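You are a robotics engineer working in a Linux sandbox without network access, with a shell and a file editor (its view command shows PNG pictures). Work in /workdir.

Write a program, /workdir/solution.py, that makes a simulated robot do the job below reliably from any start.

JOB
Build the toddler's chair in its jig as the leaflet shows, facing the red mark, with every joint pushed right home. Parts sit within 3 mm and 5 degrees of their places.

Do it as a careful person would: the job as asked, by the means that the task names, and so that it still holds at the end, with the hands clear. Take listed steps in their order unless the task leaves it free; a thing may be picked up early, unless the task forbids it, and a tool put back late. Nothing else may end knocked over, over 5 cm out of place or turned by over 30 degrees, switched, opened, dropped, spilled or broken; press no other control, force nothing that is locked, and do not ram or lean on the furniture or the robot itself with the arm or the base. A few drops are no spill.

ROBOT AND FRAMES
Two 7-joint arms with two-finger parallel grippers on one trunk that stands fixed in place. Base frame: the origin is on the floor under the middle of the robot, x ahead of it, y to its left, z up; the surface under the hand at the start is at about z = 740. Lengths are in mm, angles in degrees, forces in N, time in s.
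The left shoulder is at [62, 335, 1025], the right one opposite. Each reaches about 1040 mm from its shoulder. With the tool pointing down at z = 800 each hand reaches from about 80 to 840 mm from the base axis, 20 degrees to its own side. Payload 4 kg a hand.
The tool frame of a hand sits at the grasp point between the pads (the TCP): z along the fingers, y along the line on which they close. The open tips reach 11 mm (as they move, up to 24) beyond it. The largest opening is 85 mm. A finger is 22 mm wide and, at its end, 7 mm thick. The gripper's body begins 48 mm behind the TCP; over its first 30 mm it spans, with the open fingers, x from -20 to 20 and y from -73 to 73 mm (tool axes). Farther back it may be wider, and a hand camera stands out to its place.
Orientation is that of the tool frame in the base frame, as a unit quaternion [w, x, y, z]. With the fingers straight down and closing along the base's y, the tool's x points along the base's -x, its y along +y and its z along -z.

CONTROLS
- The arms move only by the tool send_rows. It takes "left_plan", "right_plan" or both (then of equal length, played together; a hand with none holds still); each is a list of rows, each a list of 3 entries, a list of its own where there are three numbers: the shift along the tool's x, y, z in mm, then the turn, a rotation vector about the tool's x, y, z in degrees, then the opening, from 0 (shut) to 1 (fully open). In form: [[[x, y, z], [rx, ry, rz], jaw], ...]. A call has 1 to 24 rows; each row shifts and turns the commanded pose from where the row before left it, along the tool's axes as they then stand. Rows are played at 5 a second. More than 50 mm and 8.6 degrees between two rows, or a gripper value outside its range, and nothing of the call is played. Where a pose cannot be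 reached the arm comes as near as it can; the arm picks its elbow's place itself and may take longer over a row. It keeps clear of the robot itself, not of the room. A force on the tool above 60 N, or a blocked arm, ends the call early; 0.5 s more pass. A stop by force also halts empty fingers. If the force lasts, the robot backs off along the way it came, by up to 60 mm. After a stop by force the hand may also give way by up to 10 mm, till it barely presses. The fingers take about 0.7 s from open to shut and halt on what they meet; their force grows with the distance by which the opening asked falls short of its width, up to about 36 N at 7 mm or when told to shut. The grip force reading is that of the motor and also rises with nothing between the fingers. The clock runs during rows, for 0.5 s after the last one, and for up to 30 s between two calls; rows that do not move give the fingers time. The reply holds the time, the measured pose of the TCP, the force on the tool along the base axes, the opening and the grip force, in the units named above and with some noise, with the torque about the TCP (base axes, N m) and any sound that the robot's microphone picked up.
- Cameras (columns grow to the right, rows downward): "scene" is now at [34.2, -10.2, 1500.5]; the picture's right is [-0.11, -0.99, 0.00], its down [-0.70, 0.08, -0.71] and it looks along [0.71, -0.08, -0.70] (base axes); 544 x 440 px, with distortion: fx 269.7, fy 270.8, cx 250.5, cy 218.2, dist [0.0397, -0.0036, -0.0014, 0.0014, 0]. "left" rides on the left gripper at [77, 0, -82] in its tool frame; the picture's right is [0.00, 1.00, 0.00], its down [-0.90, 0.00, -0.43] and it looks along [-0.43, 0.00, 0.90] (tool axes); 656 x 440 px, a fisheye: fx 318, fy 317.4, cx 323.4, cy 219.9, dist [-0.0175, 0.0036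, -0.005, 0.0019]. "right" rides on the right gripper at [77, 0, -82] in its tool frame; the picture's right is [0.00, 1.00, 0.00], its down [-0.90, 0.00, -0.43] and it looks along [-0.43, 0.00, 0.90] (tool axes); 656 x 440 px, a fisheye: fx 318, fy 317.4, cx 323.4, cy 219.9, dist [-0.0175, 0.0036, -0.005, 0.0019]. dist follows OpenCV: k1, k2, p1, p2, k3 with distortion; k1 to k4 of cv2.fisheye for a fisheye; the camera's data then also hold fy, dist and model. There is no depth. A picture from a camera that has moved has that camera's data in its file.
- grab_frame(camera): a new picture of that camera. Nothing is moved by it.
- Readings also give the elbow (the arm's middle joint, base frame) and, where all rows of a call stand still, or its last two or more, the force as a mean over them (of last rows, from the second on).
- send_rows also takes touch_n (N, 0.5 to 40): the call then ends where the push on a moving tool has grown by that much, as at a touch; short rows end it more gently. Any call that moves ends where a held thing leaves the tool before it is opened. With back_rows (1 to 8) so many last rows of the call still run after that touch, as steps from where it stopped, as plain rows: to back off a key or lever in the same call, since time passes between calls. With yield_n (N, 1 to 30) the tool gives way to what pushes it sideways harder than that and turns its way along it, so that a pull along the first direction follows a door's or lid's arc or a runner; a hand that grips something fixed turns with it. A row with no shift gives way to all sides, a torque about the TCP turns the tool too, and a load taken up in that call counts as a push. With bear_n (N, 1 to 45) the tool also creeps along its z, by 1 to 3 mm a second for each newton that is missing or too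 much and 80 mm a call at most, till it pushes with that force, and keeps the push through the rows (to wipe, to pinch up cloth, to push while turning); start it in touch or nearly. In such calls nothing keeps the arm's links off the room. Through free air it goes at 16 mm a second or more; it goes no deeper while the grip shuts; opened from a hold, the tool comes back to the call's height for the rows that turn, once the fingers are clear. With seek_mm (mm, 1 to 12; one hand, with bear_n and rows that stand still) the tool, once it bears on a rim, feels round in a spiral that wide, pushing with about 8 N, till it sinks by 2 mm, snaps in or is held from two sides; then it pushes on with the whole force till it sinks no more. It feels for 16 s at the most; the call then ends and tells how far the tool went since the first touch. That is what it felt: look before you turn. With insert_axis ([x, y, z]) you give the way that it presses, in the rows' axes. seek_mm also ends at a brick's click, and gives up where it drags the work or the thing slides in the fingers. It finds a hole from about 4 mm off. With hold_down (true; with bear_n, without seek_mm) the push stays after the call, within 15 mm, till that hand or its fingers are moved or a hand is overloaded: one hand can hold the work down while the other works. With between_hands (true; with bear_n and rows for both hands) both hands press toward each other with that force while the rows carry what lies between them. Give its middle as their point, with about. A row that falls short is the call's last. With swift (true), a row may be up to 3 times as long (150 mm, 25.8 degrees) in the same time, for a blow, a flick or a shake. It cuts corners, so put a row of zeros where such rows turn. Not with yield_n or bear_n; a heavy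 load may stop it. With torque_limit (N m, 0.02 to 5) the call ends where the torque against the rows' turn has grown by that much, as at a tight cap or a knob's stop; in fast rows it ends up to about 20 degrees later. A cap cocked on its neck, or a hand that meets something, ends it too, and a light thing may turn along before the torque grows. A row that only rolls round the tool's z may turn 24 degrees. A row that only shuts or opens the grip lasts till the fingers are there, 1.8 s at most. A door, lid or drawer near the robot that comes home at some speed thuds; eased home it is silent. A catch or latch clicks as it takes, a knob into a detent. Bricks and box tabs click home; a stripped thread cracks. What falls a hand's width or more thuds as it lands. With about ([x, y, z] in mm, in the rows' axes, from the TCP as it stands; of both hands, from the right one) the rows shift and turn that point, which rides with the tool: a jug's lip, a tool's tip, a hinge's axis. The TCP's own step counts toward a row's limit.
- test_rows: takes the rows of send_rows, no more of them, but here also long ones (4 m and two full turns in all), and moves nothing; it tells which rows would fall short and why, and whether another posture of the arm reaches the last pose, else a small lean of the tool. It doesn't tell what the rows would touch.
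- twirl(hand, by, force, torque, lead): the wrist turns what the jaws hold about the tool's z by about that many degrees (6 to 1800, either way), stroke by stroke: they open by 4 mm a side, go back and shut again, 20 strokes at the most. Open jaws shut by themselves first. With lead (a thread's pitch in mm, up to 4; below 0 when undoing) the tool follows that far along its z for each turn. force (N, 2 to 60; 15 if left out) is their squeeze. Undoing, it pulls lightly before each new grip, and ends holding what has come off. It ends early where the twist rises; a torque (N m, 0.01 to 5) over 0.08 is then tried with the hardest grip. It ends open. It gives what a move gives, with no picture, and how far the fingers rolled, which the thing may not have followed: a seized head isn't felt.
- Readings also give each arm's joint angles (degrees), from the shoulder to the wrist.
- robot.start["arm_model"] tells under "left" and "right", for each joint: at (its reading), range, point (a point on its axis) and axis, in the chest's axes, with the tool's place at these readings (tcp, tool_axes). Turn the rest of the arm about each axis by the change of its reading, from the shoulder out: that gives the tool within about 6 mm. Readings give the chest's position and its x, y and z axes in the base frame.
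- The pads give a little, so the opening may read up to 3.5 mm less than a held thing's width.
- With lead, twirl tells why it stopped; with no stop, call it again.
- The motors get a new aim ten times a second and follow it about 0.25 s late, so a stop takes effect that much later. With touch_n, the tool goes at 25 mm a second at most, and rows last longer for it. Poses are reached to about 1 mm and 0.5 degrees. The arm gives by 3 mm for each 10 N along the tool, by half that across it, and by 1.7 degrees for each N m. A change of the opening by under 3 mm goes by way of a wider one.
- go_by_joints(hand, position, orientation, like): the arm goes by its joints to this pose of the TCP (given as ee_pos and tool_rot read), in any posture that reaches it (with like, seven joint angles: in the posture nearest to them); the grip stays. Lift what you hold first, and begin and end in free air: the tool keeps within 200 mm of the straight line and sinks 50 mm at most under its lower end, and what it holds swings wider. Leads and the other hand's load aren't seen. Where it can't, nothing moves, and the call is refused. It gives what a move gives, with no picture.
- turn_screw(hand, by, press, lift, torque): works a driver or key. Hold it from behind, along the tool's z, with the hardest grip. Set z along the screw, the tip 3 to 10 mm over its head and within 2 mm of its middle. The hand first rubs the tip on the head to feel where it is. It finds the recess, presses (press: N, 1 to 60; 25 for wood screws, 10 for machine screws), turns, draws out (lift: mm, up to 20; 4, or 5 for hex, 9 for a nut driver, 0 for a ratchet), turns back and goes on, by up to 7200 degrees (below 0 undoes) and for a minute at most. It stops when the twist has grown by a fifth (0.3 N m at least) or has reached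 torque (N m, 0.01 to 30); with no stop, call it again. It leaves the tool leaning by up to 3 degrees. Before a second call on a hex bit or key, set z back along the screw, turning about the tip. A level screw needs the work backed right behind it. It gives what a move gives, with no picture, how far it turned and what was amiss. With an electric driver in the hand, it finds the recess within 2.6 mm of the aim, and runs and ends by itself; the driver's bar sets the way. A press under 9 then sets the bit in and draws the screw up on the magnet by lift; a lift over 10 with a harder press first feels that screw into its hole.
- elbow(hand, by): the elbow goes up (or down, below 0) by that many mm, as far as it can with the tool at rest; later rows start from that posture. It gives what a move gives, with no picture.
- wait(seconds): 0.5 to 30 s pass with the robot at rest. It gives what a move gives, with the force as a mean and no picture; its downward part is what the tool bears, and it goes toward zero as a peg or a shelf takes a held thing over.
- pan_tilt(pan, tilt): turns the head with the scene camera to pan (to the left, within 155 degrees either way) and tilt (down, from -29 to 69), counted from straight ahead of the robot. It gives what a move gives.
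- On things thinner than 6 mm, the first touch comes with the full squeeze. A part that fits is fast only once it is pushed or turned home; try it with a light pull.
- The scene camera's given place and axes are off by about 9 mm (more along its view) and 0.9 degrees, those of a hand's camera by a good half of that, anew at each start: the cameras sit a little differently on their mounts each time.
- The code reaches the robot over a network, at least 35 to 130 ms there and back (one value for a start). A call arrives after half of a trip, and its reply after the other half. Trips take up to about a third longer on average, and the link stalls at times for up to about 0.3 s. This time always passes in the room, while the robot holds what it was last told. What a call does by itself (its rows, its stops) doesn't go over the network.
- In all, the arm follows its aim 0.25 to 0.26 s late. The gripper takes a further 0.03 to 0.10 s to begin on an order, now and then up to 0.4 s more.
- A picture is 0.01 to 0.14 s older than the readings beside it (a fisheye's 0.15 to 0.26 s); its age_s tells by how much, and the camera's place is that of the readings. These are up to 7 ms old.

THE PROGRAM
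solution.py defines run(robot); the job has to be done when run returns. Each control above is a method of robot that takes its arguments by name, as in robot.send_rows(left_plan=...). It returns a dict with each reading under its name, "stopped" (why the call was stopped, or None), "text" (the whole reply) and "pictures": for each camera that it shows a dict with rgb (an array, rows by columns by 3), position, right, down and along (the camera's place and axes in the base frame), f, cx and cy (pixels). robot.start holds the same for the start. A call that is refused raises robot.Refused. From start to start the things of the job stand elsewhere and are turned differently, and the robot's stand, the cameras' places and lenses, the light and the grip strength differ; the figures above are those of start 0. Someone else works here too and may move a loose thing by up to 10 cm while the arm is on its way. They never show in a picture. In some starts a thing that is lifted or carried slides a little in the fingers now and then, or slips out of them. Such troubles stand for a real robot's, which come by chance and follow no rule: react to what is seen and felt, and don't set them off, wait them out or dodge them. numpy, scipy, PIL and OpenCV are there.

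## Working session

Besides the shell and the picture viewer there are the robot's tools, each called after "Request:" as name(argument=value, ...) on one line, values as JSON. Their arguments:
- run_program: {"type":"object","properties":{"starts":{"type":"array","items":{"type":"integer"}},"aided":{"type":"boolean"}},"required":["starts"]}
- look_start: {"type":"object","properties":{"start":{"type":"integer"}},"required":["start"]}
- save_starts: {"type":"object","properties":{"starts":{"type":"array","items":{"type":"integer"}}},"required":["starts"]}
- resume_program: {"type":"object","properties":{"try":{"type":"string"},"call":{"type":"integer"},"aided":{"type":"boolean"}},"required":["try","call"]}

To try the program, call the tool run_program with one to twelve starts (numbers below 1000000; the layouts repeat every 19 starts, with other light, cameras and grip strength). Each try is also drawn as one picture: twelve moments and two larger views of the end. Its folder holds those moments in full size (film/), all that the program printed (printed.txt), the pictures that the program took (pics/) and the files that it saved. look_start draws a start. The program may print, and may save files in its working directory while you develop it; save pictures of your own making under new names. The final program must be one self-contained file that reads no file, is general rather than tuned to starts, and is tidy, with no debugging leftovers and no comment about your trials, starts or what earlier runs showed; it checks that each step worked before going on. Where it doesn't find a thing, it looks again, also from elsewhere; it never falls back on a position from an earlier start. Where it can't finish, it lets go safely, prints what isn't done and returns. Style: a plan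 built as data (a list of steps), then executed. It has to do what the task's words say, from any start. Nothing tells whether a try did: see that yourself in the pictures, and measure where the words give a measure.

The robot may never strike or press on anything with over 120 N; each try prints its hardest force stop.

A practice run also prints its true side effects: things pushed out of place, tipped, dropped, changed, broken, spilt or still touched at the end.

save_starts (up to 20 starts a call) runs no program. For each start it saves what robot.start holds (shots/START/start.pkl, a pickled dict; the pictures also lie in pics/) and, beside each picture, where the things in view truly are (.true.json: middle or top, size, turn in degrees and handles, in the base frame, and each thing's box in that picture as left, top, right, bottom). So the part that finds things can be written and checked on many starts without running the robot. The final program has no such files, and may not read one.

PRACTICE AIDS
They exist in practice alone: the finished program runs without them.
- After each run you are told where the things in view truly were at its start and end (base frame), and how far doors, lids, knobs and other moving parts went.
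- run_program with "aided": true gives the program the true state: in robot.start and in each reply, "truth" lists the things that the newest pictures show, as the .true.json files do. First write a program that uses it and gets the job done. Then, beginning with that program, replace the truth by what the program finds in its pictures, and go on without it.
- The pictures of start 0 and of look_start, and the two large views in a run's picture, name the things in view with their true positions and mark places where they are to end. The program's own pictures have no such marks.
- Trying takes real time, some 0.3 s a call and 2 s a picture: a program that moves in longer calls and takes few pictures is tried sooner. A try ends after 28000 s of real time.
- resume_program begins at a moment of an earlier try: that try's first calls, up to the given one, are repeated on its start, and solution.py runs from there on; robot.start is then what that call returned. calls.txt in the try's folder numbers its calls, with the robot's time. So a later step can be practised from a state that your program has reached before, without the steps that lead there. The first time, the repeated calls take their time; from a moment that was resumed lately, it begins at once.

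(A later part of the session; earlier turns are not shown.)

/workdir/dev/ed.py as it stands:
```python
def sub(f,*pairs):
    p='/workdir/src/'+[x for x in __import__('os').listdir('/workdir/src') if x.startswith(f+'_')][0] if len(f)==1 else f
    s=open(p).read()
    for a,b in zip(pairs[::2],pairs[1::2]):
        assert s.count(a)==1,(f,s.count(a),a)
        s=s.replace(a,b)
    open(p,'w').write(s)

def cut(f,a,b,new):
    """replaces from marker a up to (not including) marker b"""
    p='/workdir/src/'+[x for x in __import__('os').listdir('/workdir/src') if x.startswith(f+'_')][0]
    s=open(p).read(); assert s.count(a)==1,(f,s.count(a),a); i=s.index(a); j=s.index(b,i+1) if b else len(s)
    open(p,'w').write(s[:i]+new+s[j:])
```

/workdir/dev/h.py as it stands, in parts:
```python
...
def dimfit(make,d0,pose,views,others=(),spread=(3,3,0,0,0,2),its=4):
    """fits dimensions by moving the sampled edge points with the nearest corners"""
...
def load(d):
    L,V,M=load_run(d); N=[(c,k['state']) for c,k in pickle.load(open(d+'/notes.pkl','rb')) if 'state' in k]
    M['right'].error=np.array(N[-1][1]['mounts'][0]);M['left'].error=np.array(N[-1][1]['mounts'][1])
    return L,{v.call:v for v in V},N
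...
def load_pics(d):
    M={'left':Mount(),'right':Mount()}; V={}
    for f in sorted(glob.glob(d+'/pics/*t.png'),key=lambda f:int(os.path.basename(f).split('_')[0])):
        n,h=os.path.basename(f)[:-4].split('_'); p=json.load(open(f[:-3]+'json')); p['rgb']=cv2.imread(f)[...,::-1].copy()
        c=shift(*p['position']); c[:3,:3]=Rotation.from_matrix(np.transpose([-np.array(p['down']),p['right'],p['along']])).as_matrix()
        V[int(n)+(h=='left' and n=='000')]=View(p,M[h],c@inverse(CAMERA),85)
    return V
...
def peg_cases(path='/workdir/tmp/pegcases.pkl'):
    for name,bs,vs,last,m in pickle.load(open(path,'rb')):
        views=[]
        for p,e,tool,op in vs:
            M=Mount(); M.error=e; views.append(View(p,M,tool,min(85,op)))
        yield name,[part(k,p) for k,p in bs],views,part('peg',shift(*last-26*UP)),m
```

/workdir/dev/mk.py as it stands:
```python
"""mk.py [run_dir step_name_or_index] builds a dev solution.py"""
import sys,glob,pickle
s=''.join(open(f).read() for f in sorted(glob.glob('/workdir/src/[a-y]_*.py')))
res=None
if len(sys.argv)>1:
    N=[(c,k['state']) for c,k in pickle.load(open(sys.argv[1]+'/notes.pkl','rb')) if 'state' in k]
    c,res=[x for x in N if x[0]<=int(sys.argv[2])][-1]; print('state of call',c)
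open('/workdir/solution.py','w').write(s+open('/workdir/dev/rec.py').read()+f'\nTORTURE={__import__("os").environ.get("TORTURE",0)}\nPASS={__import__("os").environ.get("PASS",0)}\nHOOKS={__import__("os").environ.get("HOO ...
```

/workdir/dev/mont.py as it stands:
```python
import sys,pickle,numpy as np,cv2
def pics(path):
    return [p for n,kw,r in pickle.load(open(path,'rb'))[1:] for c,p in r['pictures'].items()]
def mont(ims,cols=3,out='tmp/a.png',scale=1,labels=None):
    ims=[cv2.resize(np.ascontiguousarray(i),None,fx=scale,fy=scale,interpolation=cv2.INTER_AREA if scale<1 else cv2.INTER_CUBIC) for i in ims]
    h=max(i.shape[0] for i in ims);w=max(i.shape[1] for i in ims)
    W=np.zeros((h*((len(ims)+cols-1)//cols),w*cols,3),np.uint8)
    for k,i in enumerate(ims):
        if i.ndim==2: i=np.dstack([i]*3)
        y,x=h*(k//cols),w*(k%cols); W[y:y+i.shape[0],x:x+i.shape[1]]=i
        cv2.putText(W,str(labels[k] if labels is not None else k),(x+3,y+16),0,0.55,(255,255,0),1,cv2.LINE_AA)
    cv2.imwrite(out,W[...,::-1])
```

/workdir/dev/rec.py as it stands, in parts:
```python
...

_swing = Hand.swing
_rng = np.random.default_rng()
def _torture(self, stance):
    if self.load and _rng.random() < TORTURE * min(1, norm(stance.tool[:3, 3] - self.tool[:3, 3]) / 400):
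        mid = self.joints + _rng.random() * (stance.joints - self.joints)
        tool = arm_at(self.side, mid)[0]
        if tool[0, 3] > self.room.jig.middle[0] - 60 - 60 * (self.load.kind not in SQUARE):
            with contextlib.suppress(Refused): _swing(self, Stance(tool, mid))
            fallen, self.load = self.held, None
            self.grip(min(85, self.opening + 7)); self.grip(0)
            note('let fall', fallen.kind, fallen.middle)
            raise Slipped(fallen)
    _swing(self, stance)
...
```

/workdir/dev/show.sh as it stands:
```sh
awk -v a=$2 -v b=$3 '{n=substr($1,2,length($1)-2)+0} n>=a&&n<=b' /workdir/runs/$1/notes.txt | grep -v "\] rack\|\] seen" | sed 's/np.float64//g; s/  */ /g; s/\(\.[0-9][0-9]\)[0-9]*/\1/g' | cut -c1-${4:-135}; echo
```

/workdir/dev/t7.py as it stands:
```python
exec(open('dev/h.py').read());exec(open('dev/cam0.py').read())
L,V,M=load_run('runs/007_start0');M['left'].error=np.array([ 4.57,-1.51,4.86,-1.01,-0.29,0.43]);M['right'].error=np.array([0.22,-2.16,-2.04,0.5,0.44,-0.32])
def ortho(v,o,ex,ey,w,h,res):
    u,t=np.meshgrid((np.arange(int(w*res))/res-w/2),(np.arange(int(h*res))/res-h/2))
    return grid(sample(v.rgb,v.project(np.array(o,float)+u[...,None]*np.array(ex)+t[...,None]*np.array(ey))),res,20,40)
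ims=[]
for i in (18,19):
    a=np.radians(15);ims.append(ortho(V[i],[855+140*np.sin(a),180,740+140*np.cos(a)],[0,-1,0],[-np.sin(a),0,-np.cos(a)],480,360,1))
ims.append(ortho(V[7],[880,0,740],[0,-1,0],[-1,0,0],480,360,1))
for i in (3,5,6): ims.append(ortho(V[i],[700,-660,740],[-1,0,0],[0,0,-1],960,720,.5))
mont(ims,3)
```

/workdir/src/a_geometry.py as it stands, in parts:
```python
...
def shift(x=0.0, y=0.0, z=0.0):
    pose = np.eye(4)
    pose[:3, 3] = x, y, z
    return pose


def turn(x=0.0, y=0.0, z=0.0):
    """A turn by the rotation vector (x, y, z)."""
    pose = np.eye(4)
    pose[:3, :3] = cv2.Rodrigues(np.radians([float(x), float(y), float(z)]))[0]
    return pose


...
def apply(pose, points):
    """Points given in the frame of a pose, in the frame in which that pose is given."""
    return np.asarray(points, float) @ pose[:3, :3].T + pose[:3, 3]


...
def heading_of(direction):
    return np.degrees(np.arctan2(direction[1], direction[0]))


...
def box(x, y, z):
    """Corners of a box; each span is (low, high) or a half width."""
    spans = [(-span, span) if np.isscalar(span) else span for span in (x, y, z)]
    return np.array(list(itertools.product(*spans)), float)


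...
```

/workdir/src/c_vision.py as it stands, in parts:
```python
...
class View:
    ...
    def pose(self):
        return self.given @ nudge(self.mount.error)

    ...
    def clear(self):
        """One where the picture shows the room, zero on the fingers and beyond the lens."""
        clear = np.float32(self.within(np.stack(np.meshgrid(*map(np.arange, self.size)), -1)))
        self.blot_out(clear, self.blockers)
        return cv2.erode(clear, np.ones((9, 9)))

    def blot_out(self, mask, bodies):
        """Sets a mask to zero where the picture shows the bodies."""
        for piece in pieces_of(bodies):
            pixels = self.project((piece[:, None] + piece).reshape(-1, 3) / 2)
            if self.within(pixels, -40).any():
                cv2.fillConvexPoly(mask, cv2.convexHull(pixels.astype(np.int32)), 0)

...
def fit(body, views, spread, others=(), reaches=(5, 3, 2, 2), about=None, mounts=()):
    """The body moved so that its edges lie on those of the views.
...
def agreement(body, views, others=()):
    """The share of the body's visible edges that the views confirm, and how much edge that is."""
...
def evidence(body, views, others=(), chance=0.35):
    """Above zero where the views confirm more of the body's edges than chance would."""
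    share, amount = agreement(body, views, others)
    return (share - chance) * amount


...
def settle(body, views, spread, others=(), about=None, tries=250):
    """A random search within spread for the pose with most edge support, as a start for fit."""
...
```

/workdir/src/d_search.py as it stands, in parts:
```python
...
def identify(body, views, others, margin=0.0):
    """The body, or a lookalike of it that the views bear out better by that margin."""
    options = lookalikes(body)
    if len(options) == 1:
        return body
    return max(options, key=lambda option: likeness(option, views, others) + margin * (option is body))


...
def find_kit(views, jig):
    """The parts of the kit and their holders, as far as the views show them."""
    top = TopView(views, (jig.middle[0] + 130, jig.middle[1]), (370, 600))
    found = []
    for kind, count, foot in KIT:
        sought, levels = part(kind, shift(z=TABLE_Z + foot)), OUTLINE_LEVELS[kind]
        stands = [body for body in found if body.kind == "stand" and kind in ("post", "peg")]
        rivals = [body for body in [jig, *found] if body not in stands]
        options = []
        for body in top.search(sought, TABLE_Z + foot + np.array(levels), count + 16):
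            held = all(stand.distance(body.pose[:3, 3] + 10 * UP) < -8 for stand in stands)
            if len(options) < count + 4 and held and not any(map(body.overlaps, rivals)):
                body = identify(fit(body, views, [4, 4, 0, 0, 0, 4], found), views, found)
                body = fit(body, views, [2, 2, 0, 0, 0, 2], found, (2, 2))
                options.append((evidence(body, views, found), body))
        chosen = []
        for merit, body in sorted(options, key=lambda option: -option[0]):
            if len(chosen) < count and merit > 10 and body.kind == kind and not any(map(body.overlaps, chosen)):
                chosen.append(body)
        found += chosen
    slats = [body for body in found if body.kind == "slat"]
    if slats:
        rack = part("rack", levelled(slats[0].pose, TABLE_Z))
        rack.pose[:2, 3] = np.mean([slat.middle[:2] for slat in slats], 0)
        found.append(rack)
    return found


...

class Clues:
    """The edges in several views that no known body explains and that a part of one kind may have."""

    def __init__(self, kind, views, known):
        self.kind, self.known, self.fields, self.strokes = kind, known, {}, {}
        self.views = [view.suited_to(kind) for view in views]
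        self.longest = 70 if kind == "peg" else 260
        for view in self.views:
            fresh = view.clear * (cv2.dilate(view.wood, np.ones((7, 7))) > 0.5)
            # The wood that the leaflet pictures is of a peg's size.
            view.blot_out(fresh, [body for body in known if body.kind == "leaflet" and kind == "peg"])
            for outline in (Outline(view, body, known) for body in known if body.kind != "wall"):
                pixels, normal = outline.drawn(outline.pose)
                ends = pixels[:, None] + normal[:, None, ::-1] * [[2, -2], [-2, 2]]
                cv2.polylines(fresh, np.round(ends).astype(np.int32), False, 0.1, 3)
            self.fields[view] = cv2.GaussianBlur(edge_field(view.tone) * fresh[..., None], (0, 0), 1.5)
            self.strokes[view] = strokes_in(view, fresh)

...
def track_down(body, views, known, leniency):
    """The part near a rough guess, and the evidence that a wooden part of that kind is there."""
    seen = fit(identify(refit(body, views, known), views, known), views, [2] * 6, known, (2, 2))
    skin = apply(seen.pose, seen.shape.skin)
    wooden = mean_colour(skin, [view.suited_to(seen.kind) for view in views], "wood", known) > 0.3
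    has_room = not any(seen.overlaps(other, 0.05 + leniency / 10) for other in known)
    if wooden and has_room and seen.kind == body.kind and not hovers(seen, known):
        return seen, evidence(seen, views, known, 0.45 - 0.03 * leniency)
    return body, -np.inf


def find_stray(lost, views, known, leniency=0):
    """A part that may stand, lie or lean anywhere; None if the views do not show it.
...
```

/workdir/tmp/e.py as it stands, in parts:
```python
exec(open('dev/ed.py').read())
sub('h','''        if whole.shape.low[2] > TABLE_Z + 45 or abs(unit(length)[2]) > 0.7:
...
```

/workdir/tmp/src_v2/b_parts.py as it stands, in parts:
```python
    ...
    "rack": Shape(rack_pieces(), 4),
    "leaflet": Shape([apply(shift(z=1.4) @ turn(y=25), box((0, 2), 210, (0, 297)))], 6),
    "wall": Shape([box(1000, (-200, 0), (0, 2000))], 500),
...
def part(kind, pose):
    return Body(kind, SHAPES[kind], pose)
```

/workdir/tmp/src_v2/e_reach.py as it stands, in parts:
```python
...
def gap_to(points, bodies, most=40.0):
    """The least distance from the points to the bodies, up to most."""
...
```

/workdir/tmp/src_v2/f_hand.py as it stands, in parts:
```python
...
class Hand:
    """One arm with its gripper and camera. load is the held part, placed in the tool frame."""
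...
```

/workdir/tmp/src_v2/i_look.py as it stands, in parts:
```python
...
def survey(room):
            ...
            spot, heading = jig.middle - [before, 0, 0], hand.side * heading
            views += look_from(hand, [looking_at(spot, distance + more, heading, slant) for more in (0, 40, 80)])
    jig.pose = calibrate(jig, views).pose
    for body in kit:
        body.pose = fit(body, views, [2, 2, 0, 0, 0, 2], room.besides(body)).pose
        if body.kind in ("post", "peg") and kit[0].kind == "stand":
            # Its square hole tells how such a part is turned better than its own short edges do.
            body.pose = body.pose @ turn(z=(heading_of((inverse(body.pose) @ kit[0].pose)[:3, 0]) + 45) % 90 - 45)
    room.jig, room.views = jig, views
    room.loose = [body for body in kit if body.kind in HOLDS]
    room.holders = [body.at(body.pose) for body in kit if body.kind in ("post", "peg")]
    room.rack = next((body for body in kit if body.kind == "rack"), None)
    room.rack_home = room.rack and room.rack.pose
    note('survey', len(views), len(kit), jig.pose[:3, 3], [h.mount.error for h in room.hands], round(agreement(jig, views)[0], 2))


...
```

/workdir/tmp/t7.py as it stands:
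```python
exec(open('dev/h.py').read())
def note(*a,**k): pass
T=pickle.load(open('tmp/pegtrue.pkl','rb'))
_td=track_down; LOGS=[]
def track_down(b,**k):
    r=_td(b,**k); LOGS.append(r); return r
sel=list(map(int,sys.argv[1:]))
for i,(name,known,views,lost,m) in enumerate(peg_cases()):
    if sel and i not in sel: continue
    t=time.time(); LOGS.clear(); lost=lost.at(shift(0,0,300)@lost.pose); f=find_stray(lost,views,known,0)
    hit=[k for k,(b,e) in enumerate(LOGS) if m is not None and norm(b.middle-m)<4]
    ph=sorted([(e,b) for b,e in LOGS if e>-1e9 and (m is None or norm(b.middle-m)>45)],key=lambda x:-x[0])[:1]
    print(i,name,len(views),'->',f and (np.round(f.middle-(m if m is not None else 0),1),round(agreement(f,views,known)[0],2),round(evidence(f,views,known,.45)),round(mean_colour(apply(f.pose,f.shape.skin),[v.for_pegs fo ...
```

View /workdir/tmp/a.png

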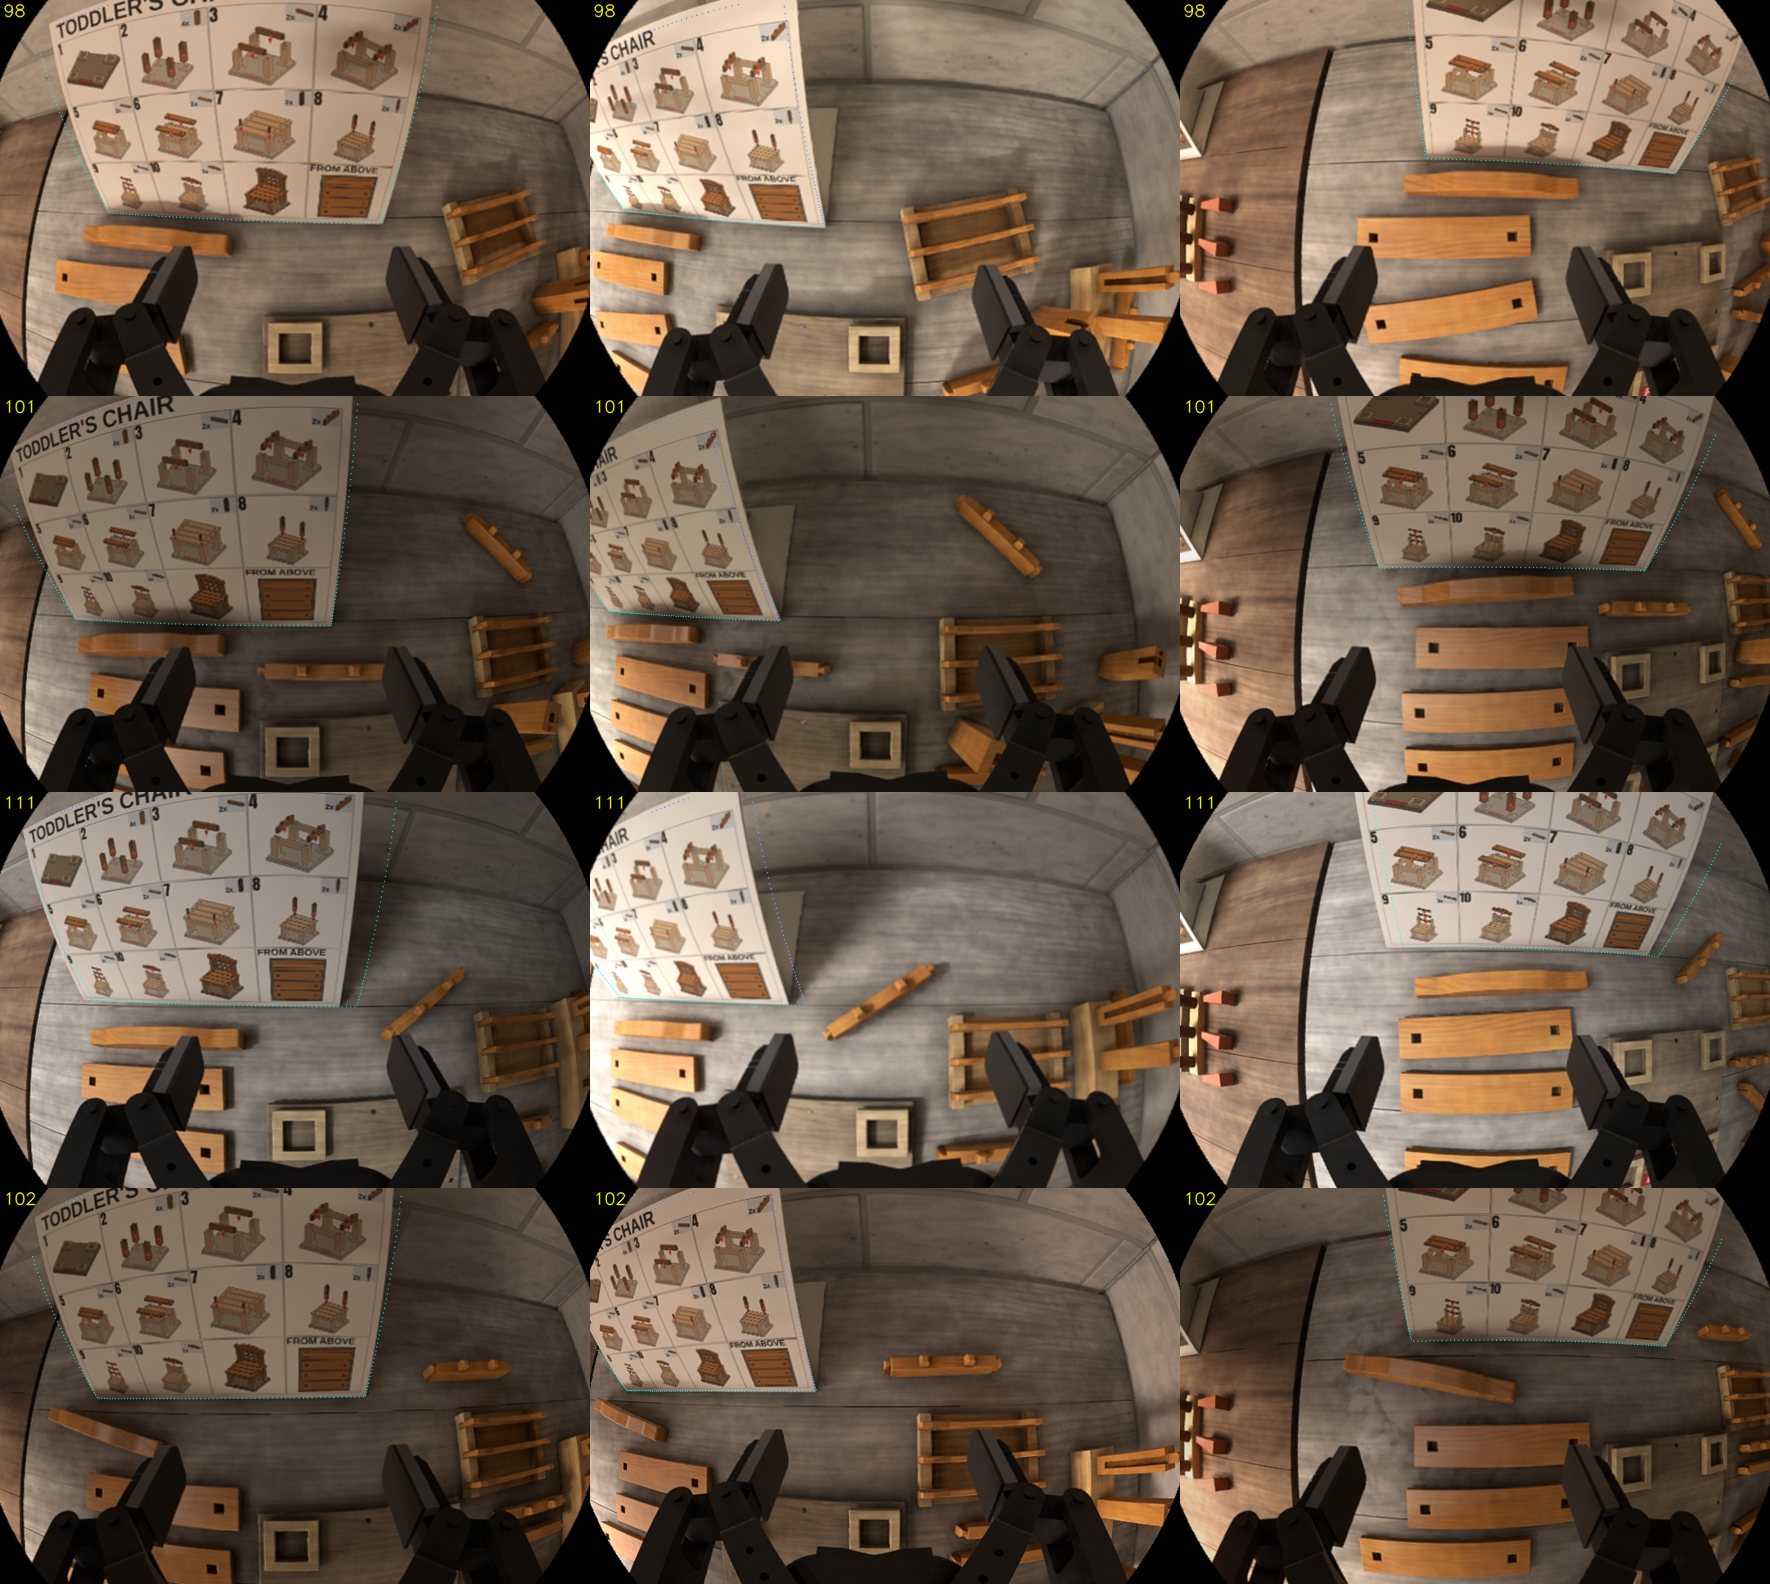

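```bash
cd /workdir; export OMP_NUM_THREADS=1; cat > tmp/t15.py <<'E'
exec(open('dev/h.py').read())
C=pickle.load(open('tmp/cal95.pkl','rb'))
for s in (101,102,107):
    d=glob.glob(f'runs/04*_start{s}')[0]; V=load_pics(d); views=list(V.values())[:11]
    views[0].mount.error,views[1].mount.error=C[s][1]; b=part(*C[s][2][-1])
    for h in (297,315): dimfit(lambda a,w,h:[apply(shift(z=1.4) @ turn(y=a), box((0, 2), w, (0, h)))],[29,210,h],b.pose,views,its=2)
E
python tmp/t15.py
```

```text
dims [ 30. 211. 301.] score 0.826 x [840.42 207.49 740.  ] yaw -0.08 lean 0.00
dims [ 30.  211.  320.5] score 0.833 x [840.41 207.51 740.  ] yaw -0.09 lean 0.00
dims [ 29.5 211.  302.5] score 0.854 x [817.96 307.41 740.  ] yaw -0.13 lean 0.00
dims [ 29.5 211.  315. ] score 0.853 x [817.97 307.42 740.  ] yaw -0.13 lean 0.00
dims [ 29.5 210.5 301.5] score 0.835 x [796.72 399.7  740.  ] yaw -1.94 lean 0.00
dims [ 29.5 210.5 315. ] score 0.836 x [796.73 399.7  740.  ] yaw -1.94 lean 0.00
```

```bash
cd /workdir; export OMP_NUM_THREADS=1; python - <<'E'
exec(open('dev/ed.py').read())
sub('b','turn(y=25), box((0, 2), 210, (0, 297))','turn(y=29.5), box((0, 2), 211, (0, 305))')
sub('d','''                body = identify(fit(body, views, [4, 4, 0, 0, 0, 4], found), views, found)
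''','''                if kind == "leaflet":
                    body = settle(body, views, [8, 60, 0, 0, 0, 3], found, tries=600)
                body = identify(fit(body, views, [4, 4, 0, 0, 0, 4], found), views, found)
''')
sub('i','''    room.jig, room.views = jig, views
''','''        if body.kind == "leaflet":
            # It is too light for a touch to be felt, so it is taken to lean nearer than it does.
            body.pose = body.pose @ turn(y=-4.5)
    room.jig, room.views = jig, views
''')
E
cat > tmp/t16.py <<'E'
exec(open('dev/h.py').read())
KIT=[k for k in KIT if k[0] in ('leaflet',)]
C=pickle.load(open('tmp/cal95.pkl','rb'))
for s in C:
    d=glob.glob(f'runs/04*_start{s}')[0]; V=load_pics(d); views=list(V.values())[:11]; t=time.time()
    views[0].mount.error,views[1].mount.error=C[s][1]; jig=part('jig',C[s][0]); kit=find_kit(views,jig)
    print(s,s%19,[(np.round(b.pose[:2,3]-C[s][2][-1][1][:2,3]),round(heading_of(b.pose[:3,0])),round(agreement(b,views)[0],2)) for b in kit if b.kind=='leaflet'],round(time.time()-t),flush=True)
E
python tmp/t16.py | sed 's/np.float[0-9]*//g; s/array//g'
```

```text
95 0 [(([-0.,  2.]), 3, (0.82))] 7
96 1 [(([ 0., -0.]), 2, (0.77))] 8
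97 2 [(([-0.,  2.]), -1, (0.77))] 7
98 3 [(([-1., -2.]), -2, (0.64))] 8
99 4 [(([-0.,  1.]), 0, (0.7))] 8
100 5 [(([-0.,  2.]), -2, (0.7))] 8
101 6 [(([0., 0.]), 0, (0.75))] 8
102 7 [(([-0.,  1.]), 0, (0.84))] 7
103 8 [(([0., 1.]), 0, (0.8))] 7
104 9 [(([0., 1.]), -3, (0.77))] 7
105 10 [(([ 0., -0.]), 0, (0.8))] 7
106 11 [(([-0.,  1.]), -2, (0.83))] 8
107 12 [(([0., 1.]), -2, (0.83))] 6
108 13 [(([-0.,  1.]), 1, (0.73))] 8
109 14 [(([ 0., -1.]), 1, (0.74))] 8
110 15 [(([0., 1.]), 0, (0.8))] 8
111 16 [(([ 1., 25.]), -1, (0.79))] 8
112 17 [(([0., 2.]), 4, (0.78))] 8
```

```bash
cd /workdir; export OMP_NUM_THREADS=1; cat > tmp/t17.py <<'E'
exec(open('dev/h.py').read())
def note(*a,**k): pass
_td=track_down; LOGS=[]
def track_down(b,**k):
    r=_td(b,**k); LOGS.append(r); return r
T=pickle.load(open('tmp/pegtrue.pkl','rb'))
for i,(name,known,views,lost,m) in enumerate(peg_cases()):
    if i not in (2,13,16,19,23,30,32): continue
    known.append(part('peg',T[i]))
    for kind in ('leg','post','slat','plain rail','top rail','board'):
        LOGS.clear(); f=find_stray(part(kind,shift(0,0,300)@lost.pose),views,known,1)
        ph=sorted([(e,b) for b,e in LOGS if e>0],key=lambda x:-x[0])
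        print(i,name,kind,f and f.middle,[(round(e),np.round(b.middle),round(agreement(b,views,known)[0],2)) for e,b in ph[:2]],flush=True)
E
timeout 570 python tmp/t17.py | sed 's/np.float[0-9]*//g; s/array//g'
```

```text
2 023_start15:364 leg None [(0, ([869., -24., 801.]), (0.42))]
2 023_start15:364 post None []
2 023_start15:364 slat None []
2 023_start15:364 plain rail None []
2 023_start15:364 top rail None []
2 023_start15:364 board None []
13 029_start41:436 leg None []
13 029_start41:436 post None []
13 029_start41:436 slat None []
13 029_start41:436 plain rail None []
13 029_start41:436 top rail None []
13 029_start41:436 board None []
16 029_start45:549 leg None [(9, ([839., 148., 800.]), (0.46)), (6, ([846., 187., 757.]), (0.46))]
16 029_start45:549 post None []
16 029_start45:549 slat None [(4, ([832., 165., 799.]), (0.45)), (3, ([823., 163., 809.]), (0.44))]
16 029_start45:549 plain rail None [(16, ([858., 195., 794.]), (0.69)), (10, ([845., 188., 740.]), (0.5))]
16 029_start45:549 top rail None [(3, ([869., 216., 710.]), (0.46)), (2, ([872., 210., 712.]), (0.44))]
16 029_start45:549 board None [(7, ([785., 117., 885.]), (0.45))]
19 031_start48:494 leg None []
19 031_start48:494 post None []
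19 031_start48:494 slat None []
19 031_start48:494 plain rail None []
19 031_start48:494 top rail None [(3, ([ 848., -170.,  820.]), (0.43))]
19 031_start48:494 board None [(1, ([ 860., -129.,  820.]), (0.43))]
23 033_start55:390 leg None [(5, ([873., 168., 753.]), (0.48))]
23 033_start55:390 post None []
23 033_start55:390 slat None []
23 033_start55:390 plain rail None [(22, ([828.,  77., 767.]), (0.51)), (3, ([859., 179., 748.]), (0.45))]
23 033_start55:390 top rail None []
23 033_start55:390 board None []
30 111a leg None [(12, ([798.,  96., 820.]), (0.51)), (12, ([798.,  87., 813.]), (0.5))]
30 111a post None [(9, ([804.,  82., 777.]), (0.46)), (8, ([815., 147., 756.]), (0.46))]
30 111a slat None [(0, ([762.,  90., 862.]), (0.42))]
30 111a plain rail None []
30 111a top rail None [(1, ([782.,  73., 835.]), (0.43))]
30 111a board None [(18, ([853., 151., 693.]), (0.56)), (17, ([851., 140., 700.]), (0.54))]
32 111c leg None [(21, ([809., 128., 818.]), (0.46)), (16, ([809., 128., 818.]), (0.45))]
32 111c post None []
32 111c slat None []
32 111c plain rail [816.44 141.42 764.15] [(35, ([816., 141., 768.]), (0.54)), (34, ([817., 141., 769.]), (0.53))]
32 111c top rail None []
32 111c board None []
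```

```bash
cd /workdir; export OMP_NUM_THREADS=1; python - <<'E'
exec(open('dev/ed.py').read())
sub('d','''        return seen, evidence(seen, views, known, 0.45 - 0.03 * leniency)
''','''        # Before the leaflet's print, more edges fit by chance.
        chance = 0.55 if gap_to(skin, leaflets_in(known)) < 35 else 0.45 - 0.03 * leniency
        return seen, evidence(seen, views, known, chance)
''','''            # The wood that the leaflet pictures is of a peg's size.
            view.blot_out(fresh, [body for body in known if body.kind == "leaflet" and kind == "peg"])
''','''            if kind == "peg":
                # The wood that the leaflet pictures is of a peg's size.
                view.blot_out(fresh, leaflets_in(known))
''','''class Clues:''','''def leaflets_in(bodies):
    return [body for body in bodies if body.kind == "leaflet"]


class Clues:''')
E
sed -i 's/if i not in (2,13,16,19,23,30,32)/if i not in (32,)/' tmp/t17.py; python tmp/t17.py | sed 's/np.float[0-9]*//g; s/array//g';  python tmp/t7.py 29 31 32 | sed 's/np.float[0-9]*//g; s/array//g'; diff -r src tmp/src_v2 | grep -c '^[<>]'
python - <<'E'
s=open('/workdir/dev/rec.py').read()
s=s.replace("_rng.random() < TORTURE * min(","_rng.random() < TORTURE * (1 if 'P' not in HOOKS else (self.load.kind == 'peg') * (len(_falls) < 3)) * min(").replace("            note('let fall'","            _falls.append(1); note('let fall'").replace("_swing = Hand.swing","_falls = []\n_swing = Hand.swing")
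open('/workdir/dev/rec.py','w').write(s)
E
TORTURE=0.6 HOOKS=PS python dev/mk.py
```

```text
32 111c leg None []
32 111c post None []
32 111c slat None []
32 111c plain rail None []
32 111c top rail None []
32 111c board None []
29 039_start89:760 14 -> (([-0.2,  0. ,  0. ]), (0.74), 108, (0.67)) hits [1, 2, 3] 13 phantom [(14, ([456.,  92., 784.]), (0.6))] 22
31 111b 14 -> (([ 0.5, -2.1,  0. ]), (0.6), 54, (0.81)) hits [1, 2, 3] 10 phantom [] 21
32 111c 4 -> (([ 0. , -2.3,  0. ]), (0.71), 36, (0.84)) hits [1, 2, 4] 6 phantom [] 3
85
```

Request:
run_program(starts=[111,113,114,116], aided=true)

```text
start 111: the program ran to its end; ended at 1275 s after 640 calls; force stops 0; side effects: none; picture: runs/043_start111/film.png
truly, at the start (base frame, mm): slotted leg middle [465.0, -417.0, 805.0], turned 126.0 degrees; slotted leg middle [386.0, -283.0, 805.0], turned 119.0 degrees; slotted leg middle [380.0, -395.0, 805.0], turned -110.0 degrees; slotted leg middle [413.0, -525.0, 805.0], turned 44.0 degrees; plain rail middle [730.0, -514.0, 757.0], turned 2.0 degrees; plain rail middle [491.0, -279.0, 757.0], turned -123.0 degrees; pinned rail middle [797.0, -87.0, 765.0], turned -56.0 degrees; pinned rail middle [584.0, -247.0, 765.0], turned -95.0 degrees; seat board middle [392.0, 309.0, 748.0], turned -92.0 degrees; seat board middle [473.0, 314.0, 748.0], turned -92.0 degrees; seat board middle [593.0, 315.0, 748.0], turned -90.0 degrees; seat board middle [675.0, 317.0, 748.0], turned -87.0 degrees; square peg middle [567.0, -427.0, 793.0], turned -89.0 degrees; square peg middle [622.0, -425.0, 793.0], turned -89.0 degrees; grooved post middle [697.0, -423.0, 844.0], turned -89.0 degrees; grooved post middle [762.0, -422.0, 844.0],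 turned 91.0 degrees
truly, at the end (base frame, mm): slotted leg middle [625.0, 100.0, 823.0], turned 180.0 degrees; slotted leg middle [625.0, -90.0, 823.0], turned 90.0 degrees; slotted leg middle [435.0, 100.0, 823.0], turned -90.0 degrees; slotted leg middle [435.0, -90.0, 823.0], turned 0.0 degrees; plain rail middle [435.0, 5.0, 871.0], turned -90.0 degrees; pinned rail middle [530.0, -90.0, 879.0], turned 0.0 degrees; pinned rail middle [530.0, 100.0, 879.0], turned 0.0 degrees; seat board middle [499.0, 5.0, 896.0], turned -90.0 degrees; seat board middle [625.0, 5.0, 896.0], turned -90.0 degrees; seat board middle [562.0, 5.0, 896.0], turned -90.0 degrees; seat board middle [435.0, 5.0, 896.0], turned -90.0 degrees; square peg middle [435.0, 100.0, 881.0], turned -89.0 degrees; square peg middle [435.0, -90.0, 881.0], turned -90.0 degrees; grooved post middle [626.0, -90.0, 956.0], turned 90.0 degrees; grooved post middle [625.0, 100.0, 956.0], turned -90.0 degrees; ladder slat middle [671.0, -268.0, 767.0], turned -90.0 degrees
[297] TROUBLE front middle board: the fingers did not get hold of the board 
[403] TROUBLE left peg: the peg slipped out of the fingers 
[430] TROUBLE left peg: the peg slipped out of the fingers 
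[612] TROUBLE right post: the parts do not lie as they were last seen 
The chair is built.

start 113: the program ran to its end; ended at 955 s after 502 calls; force stops 0; side effects: none; picture: runs/043_start113/film.png
truly, at the start (base frame, mm): slotted leg middle [406.0, -218.0, 805.0], turned 76.0 degrees; slotted leg middle [405.0, -283.0, 805.0], turned -151.0 degrees; slotted leg middle [403.0, -357.0, 805.0], turned -97.0 degrees; slotted leg middle [447.0, -428.0, 805.0], turned 2.0 degrees; plain rail middle [469.0, -286.0, 757.0], turned -81.0 degrees; plain rail middle [525.0, -251.0, 757.0], turned -94.0 degrees; pinned rail middle [588.0, -233.0, 765.0], turned -74.0 degrees; pinned rail middle [910.0, -251.0, 765.0], turned -161.0 degrees; seat board middle [389.0, 335.0, 748.0], turned -90.0 degrees; seat board middle [484.0, 290.0, 748.0], turned -86.0 degrees; seat board middle [585.0, 349.0, 748.0], turned -96.0 degrees; seat board middle [676.0, 286.0, 748.0], turned -90.0 degrees; square peg middle [531.0, -449.0, 793.0], turned -83.0 degrees; square peg middle [585.0, -442.0, 793.0], turned -83.0 degrees; grooved post middle [660.0, -433.0, 844.0], turned -83.0 degrees; grooved post middle [724.0, -426.0, 844.0], turned 97.0 degrees
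truly, at the end (base frame, mm): slotted leg middle [625.0, 100.0, 823.0], turned 180.0 degrees; slotted leg middle [435.0, 100.0, 823.0], turned -90.0 degrees; slotted leg middle [435.0, -90.0, 823.0], turned 0.0 degrees; slotted leg middle [625.0, -90.0, 823.0], turned 90.0 degrees; plain rail middle [435.0, 5.0, 871.0], turned -90.0 degrees; pinned rail middle [530.0, 100.0, 879.0], turned 0.0 degrees; pinned rail middle [530.0, -90.0, 879.0], turned -180.0 degrees; seat board middle [625.0, 6.0, 896.0], turned -90.0 degrees; seat board middle [498.0, 5.0, 896.0], turned -90.0 degrees; seat board middle [562.0, 5.0, 896.0], turned -90.0 degrees; seat board middle [435.0, 5.0, 896.0], turned -90.0 degrees; square peg middle [435.0, -90.0, 881.0], turned 180.0 degrees; square peg middle [436.0, 100.0, 881.0], turned 0.0 degrees; grooved post middle [625.0, 100.0, 956.0], turned -90.0 degrees; grooved post middle [625.0, -90.0, 956.0], turned 90.0 degrees; ladder slat middle [664.0, -266.0, 767.0], turned -95.0 degrees
[368] TROUBLE left peg: the peg slipped out of the fingers 
The chair is built.

start 114: the program ran to its end; ended at 1028 s after 519 calls; force stops 0; side effects: none; picture: runs/043_start114/film.png
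truly, at the start (base frame, mm): slotted leg middle [433.0, -223.0, 805.0], turned -44.0 degrees; slotted leg middle [459.0, -314.0, 805.0], turned 180.0 degrees; slotted leg middle [461.0, -416.0, 805.0], turned -139.0 degrees; slotted leg middle [581.0, -570.0, 805.0], turned -89.0 degrees; plain rail middle [520.0, -289.0, 757.0], turned 91.0 degrees; plain rail middle [575.0, -325.0, 757.0], turned -93.0 degrees; pinned rail middle [856.0, -79.0, 765.0], turned 13.0 degrees; pinned rail middle [634.0, -318.0, 765.0], turned -100.0 degrees; seat board middle [454.0, 283.0, 748.0], turned -87.0 degrees; seat board middle [539.0, 269.0, 748.0], turned -90.0 degrees; seat board middle [623.0, 260.0, 748.0], turned -88.0 degrees; seat board middle [728.0, 226.0, 748.0], turned -90.0 degrees; square peg middle [595.0, -482.0, 793.0], turned -83.0 degrees; square peg middle [650.0, -476.0, 793.0], turned -83.0 degrees; grooved post middle [724.0, -466.0, 844.0], turned -83.0 degrees; grooved post middle [788.0, -458.0, 844.0], turned 97.0 degrees
truly, at the end (base frame, mm): slotted leg middle [485.0, 50.0, 823.0], turned -90.0 degrees; slotted leg middle [675.0, -140.0, 823.0], turned 90.0 degrees; slotted leg middle [485.0, -140.0, 823.0], turned 0.0 degrees; plain rail middle [485.0, -45.0, 871.0], turned -90.0 degrees; pinned rail middle [580.0, -140.0, 879.0], turned 0.0 degrees; pinned rail middle [580.0, 50.0, 879.0], turned 0.0 degrees; seat board middle [675.0, -45.0, 896.0], turned -90.0 degrees; seat board middle [549.0, -44.0, 896.0], turned -90.0 degrees; seat board middle [612.0, -45.0, 896.0], turned -90.0 degrees; seat board middle [485.0, -45.0, 896.0], turned -90.0 degrees; square peg middle [485.0, -140.0, 881.0], turned -179.0 degrees; square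 peg middle [485.0, 50.0, 881.0], turned 0.0 degrees; grooved post middle [675.0, 50.0, 956.0], turned -90.0 degrees; grooved post middle [675.0, -140.0, 956.0], turned 90.0 degrees; ladder slat middle [752.0, -268.0, 767.0], turned -94.0 degrees; ladder slat middle [796.0, -271.0, 767.0], turned -94.0 degrees
[361] TROUBLE left peg: the peg slipped out of the fingers 
[388] TROUBLE left peg: the peg slipped out of the fingers 
[491] TROUBLE right post: the parts do not lie as they were last seen 
[494] TROUBLE right post: the parts do not lie as they were last seen 
The chair is built.

start 116: the program ran to its end; ended at 993 s after 509 calls; force stops 0; side effects: none; picture: runs/043_start116/film.png
truly, at the start (base frame, mm): slotted leg middle [359.0, -153.0, 805.0], turned -138.0 degrees; slotted leg middle [431.0, -200.0, 805.0], turned 171.0 degrees; slotted leg middle [472.0, -286.0, 805.0], turned -11.0 degrees; slotted leg middle [386.0, -332.0, 805.0], turned -98.0 degrees; plain rail middle [793.0, -119.0, 757.0], turned 172.0 degrees; plain rail middle [534.0, -275.0, 757.0], turned -94.0 degrees; pinned rail middle [584.0, -255.0, 765.0], turned -93.0 degrees; pinned rail middle [651.0, -283.0, 765.0], turned -83.0 degrees; seat board middle [390.0, 318.0, 748.0], turned -94.0 degrees; seat board middle [500.0, 286.0, 748.0], turned -91.0 degrees; seat board middle [596.0, 328.0, 748.0], turned -90.0 degrees; seat board middle [682.0, 314.0, 748.0], turned -91.0 degrees; square peg middle [485.0, -419.0, 793.0], turned -90.0 degrees; square peg middle [540.0, -419.0, 793.0], turned -90.0 degrees; grooved post middle [615.0, -419.0, 844.0], turned -90.0 degrees; grooved post middle [680.0, -418.0, 844.0], turned 90.0 degrees
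truly, at the end (base frame, mm): slotted leg middle [625.0, -90.0, 823.0], turned 90.0 degrees; slotted leg middle [435.0, -90.0, 823.0], turned 0.0 degrees; slotted leg middle [435.0, 100.0, 823.0], turned -90.0 degrees; plain rail middle [435.0, 5.0, 871.0], turned -90.0 degrees; pinned rail middle [530.0, -90.0, 879.0], turned 0.0 degrees; pinned rail middle [530.0, 100.0, 879.0], turned 0.0 degrees; seat board middle [625.0, 5.0, 896.0], turned -90.0 degrees; seat board middle [498.0, 5.0, 896.0], turned -90.0 degrees; seat board middle [561.0, 5.0, 896.0], turned -90.0 degrees; seat board middle [435.0, 5.0, 896.0], turned -90.0 degrees; square peg middle [435.0, -90.0, 881.0], turned 180.0 degrees; square peg middle [435.0, 100.0, 881.0], turned 0.0 degrees; grooved post middle [625.0, 100.0, 956.0], turned -90.0 degrees; grooved post middle [625.0, -90.0, 956.0], turned 90.0 degrees; ladder slat middle [710.0, -273.0, 767.0], turned -92.0 degrees; ladder slat middle [754.0, -275.0, 767.0], turned -92.0 degrees
[391] TROUBLE left peg: the peg slipped out of the fingers 
The chair is built.
```

```bash
cd /workdir; export OMP_NUM_THREADS=1; sh dev/show.sh 043_start111 285 305;  sh dev/show.sh 043_start111 395 625; sh dev/show.sh 043_start114 355 500
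```

```text
[287] placed [ 0. -0.5 -0. -0.1 0. -0.2] [0.74, 0.75] true [-0.6 -0.6 1. ] tilt 0
[287] == front middle board [473.3 313.8 748. ] l s0/0 r0,0 g1.5 e9
[295] BAD GRIP the fingers did not get hold of the board 0.0 [ 0.5 -0.1 -0. -0. 0. -0. ]
[297] TROUBLE front middle board: the fingers did not get hold of the board 
[297] == search board [472.9 313.9 748. ]

[403] let fall peg [ 565.4 -426.3 934.2]
[403] TROUBLE left peg: the peg slipped out of the fingers 
[403] == search peg [ 565.4 -426.3 819.2]
[417] FOUND peg [ 578.9 -414.1 798. ] [ 13.4 12.3 -21.2] lean 90 [0.7, 305.88] true [0.1 1.1 0. ] tilt 90
[417] == left peg [ 622. -425.8 793. ] r s0/0 r0,0 g0 e20
[430] let fall peg [577.5 -48.4 964. ]
[430] TROUBLE left peg: the peg slipped out of the fingers 
[430] == search peg [577.5 -48.4 930. ]
[441] FOUND peg [557.2 -71.9 912.2] [-20.3 -23.5 -17.8] lean 88 [0.74, 341.73] true [-0.2 -1.1 -2.2] tilt 90
[441] == aside [557.2 -71.9 912.2] r s24/0 r0,0 g8 e0
[454] held 54.3 [ 0.1 7.9 -19.5 38.3 -0.1 0.3] [0.34, 0.37, 0.57, 0.4] true [-0.5 -8.4 17.5] tilt 92
[458] held 54.3 [-0.2 -0.2 -2.2 -0.7 -0.1 0. ] [0.46, 0.48, 0.48, 0.48, 0.52] true [-0.1 -0.3 0.2] tilt 92
[464] in True [ 0.1 0.4 1.4 0. 0. -0.1] 0.0 (0, 0)
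[470] placed [-0. 1.7 0. -0. -0. 0.2] [0.43, 0.68] true [ 0.1 -2.7 0. ] tilt 90
[470] == left peg [ 578.9 -414.1 798. ] r s38/52 r0,0 g1 e23
[485] held 11.9 [-0.1 4.4 -1.2 5.1 0. 0. ] [0.41, 0.53, 0.53, 0.55] true [-0.2 -2.1 1.8] tilt 180
[489] held 11.9 [-0.4 -0.6 0.5 0.6 -0.6 -3.4] [0.48, 0.46, 0.49, 0.48, 0.63] true [0.4 0.8 0.1] tilt 180
[490] aside [-0. -1.7 0. ]
[499] in False [ 0.3 0.1 32.8 -0. -0. -0.2] 22.9 (0, 0)
[501] aside [-0. -1.7 0. ]
[504] in False [-1. -1.5 51.2 0. -0.1 -0.2] 22.9 (1.2, 0)
[506] aside [-0. -1.7 0. ]
[509] in False [ 1.5 -1.8 51.2 0. -0.1 -0.1] 22.9 (-1.2, 0)
[511] aside [-0. -1.7 0. ]
[514] in False [ 0.3 -2.7 51.2 0. -0.1 -0.2] 22.9 (0, 1.2)
[516] aside [-0. -1.7 0. ]
[525] in False [-0.1 0.6 32.7 -0.1 -0.1 -0.1] 22.9 (0, -1.2)
[529] held 11.9 [ 0.4 5.1 -1.3 6. -0.2 -0.1] [0.58, 0.65, 0.66, 0.69] true [ 0.8 -1. 1.7] tilt 180
[533] held 11.9 [ 0.4 -0. 0.2 -0. -0.1 -0. ] [0.62, 0.62, 0.63, 0.62, 0.61] true [ 0.8 1.2 -0.9] tilt 180
[539] in False [ 0.5 -0.3 32.1 0. 0. 0.1] 22.9 (0, 0)
[545] in True [-0.9 -1. 22.9 -0.1 -0.2 -0.1] 22.9 (1.3, 1.3)
[551] pushed 0 [0.1 0.5 0.7]
[552] == right peg [ 499.9 -275.3 746. ] r s38/52 r0,0 g1 e20
[568] held 12.0 [-0. -0. -0.1 0.2 -0. -0. ] [0.55, 0.56, 0.64, 0.65] true [ 0.2 -0.4 0.3] tilt 180
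[574] in True [ 0.2 0.4 20.5 -0.2 0.1 -0.2] 20.4 (0, 0)
[580] pushed 0 [ 0.2 -0.1 0.7]
[581] == left post [ 762.2 -422.6 844.5] r s45/45 r0,0 g0 e0
[597] held 27.8 [ 0.1 -0.2 -1. -0. 0.1 -0.1] [0.7, 0.71, 0.71, 0.72] true [-0.8 -0.8 0.9] tilt 0
[603] in True [-0.2 -0.1 -0.2 0.4 -0.3 -0.2] 0.0 (0, 0)
[609] placed [-0.1 0.4 0. -0. -0. 0.1] [0.61, 0.6] true [-0. 0.4 0.5] tilt 0
[609] == right post [ 697.1 -423.9 844.5] r s0/0 r0,0 g0 e0
[612] TROUBLE right post: the parts do not lie as they were last seen 
[612] == right post [ 696.8 -423.5 844.5] r s0/0 r0,0 g0 e0
[624] held 27.9 [ 0. -1.2 -0.5 -0.5 -0. 0. ] [0.51, 0.51, 0.62, 0.61] true [-0.2 0.2 0.3] tilt 0

[361] let fall peg [ 663.6 -217.8 956. ]
[361] TROUBLE left peg: the peg slipped out of the fingers 
[361] == search peg [ 663.6 -217.8 767. ]
[375] FOUND peg [ 694.1 -232.2 746. ] [ 30.5 -14.4 -21. ] lean 90 [0.65, 282.21] true [-0.1 0.2 -0. ] tilt 90
[375] == left peg [ 650. -475.6 793. ] r s0/0 r0,0 g0 e20
[388] let fall peg [ 647.8 -165.5 968.6]
[388] TROUBLE left peg: the peg slipped out of the fingers 
[388] == search peg [ 647.8 -165.5 930.6]
[402] FOUND peg [ 511.5 -323.5 746. ] [-136.3 -158. -184.6] lean 90 [0.8, 174.29] true [-0.5 0.5 -0. ] tilt 90
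[402] == left peg [ 511.5 -323.5 746. ] r s45/45 r0,0 g1 e15
[418] held 11.9 [ 0.4 0.3 -1.2 0. -0.4 0. ] [0.77, 0.72, 0.79, 0.71] true [-0.5 -0.4 0.5] tilt 1
[422] in True [ 0.7 -0.1 15.5 -0.1 0.1 -0. ] 15.3 (0, 0)
[428] pushed 0 [0.4 0.9 0.2]
[429] == right peg [ 694.1 -232.2 746. ] r s38/52 r0,25 g1 e20
[449] held 12.2 [ 0.6 -0. -1.7 0.6 -0.3 -0. ] [0.62, 0.64, 0.63, 0.61] true [ 0.5 0.9 -0.1] tilt 178
[452] in True [-0.1 -0.3 21.1 0.2 -0.3 -0.1] 20.4 (0, 0)
[458] pushed 0 [0.3 0.2 0.4]
[459] == left post [ 723.8 -466.3 844.5] r s23/22 r0,0 g0 e0
[472] held 28.1 [-0.3 0.1 0.1 -0. 0. 0. ] [0.61, 0.62, 0.6, 0.6] true [ 0.3 0.1 -0.1] tilt 0
[478] in True [ 0.7 0.1 0.5 -0.1 -0.2 -0.1] 0.0 (0, 0)
[484] placed [ 0.7 0.7 -0. -0. 0. -0.2] [0.4, 0.45] true [ 0.2 -0.2 0.1] tilt 0
[488] placed [ 0.3 1.6 -0.1 -0. 0. 0. ] [0.62, 0.68] true [ 0.2 -0.2 0.1] tilt 0
[488] == right post [ 788.3 -457.8 844.5] r s15/15 r0,0 g0 e0
[491] TROUBLE right post: the parts do not lie as they were last seen 
[491] == right post [ 788.6 -458.5 844.5] r s15/15 r0,0 g0 e0
[494] TROUBLE right post: the parts do not lie as they were last seen 
[494] == right post [ 789. -458.1 844.5] r s15/15 r0,0 g0 e0
```

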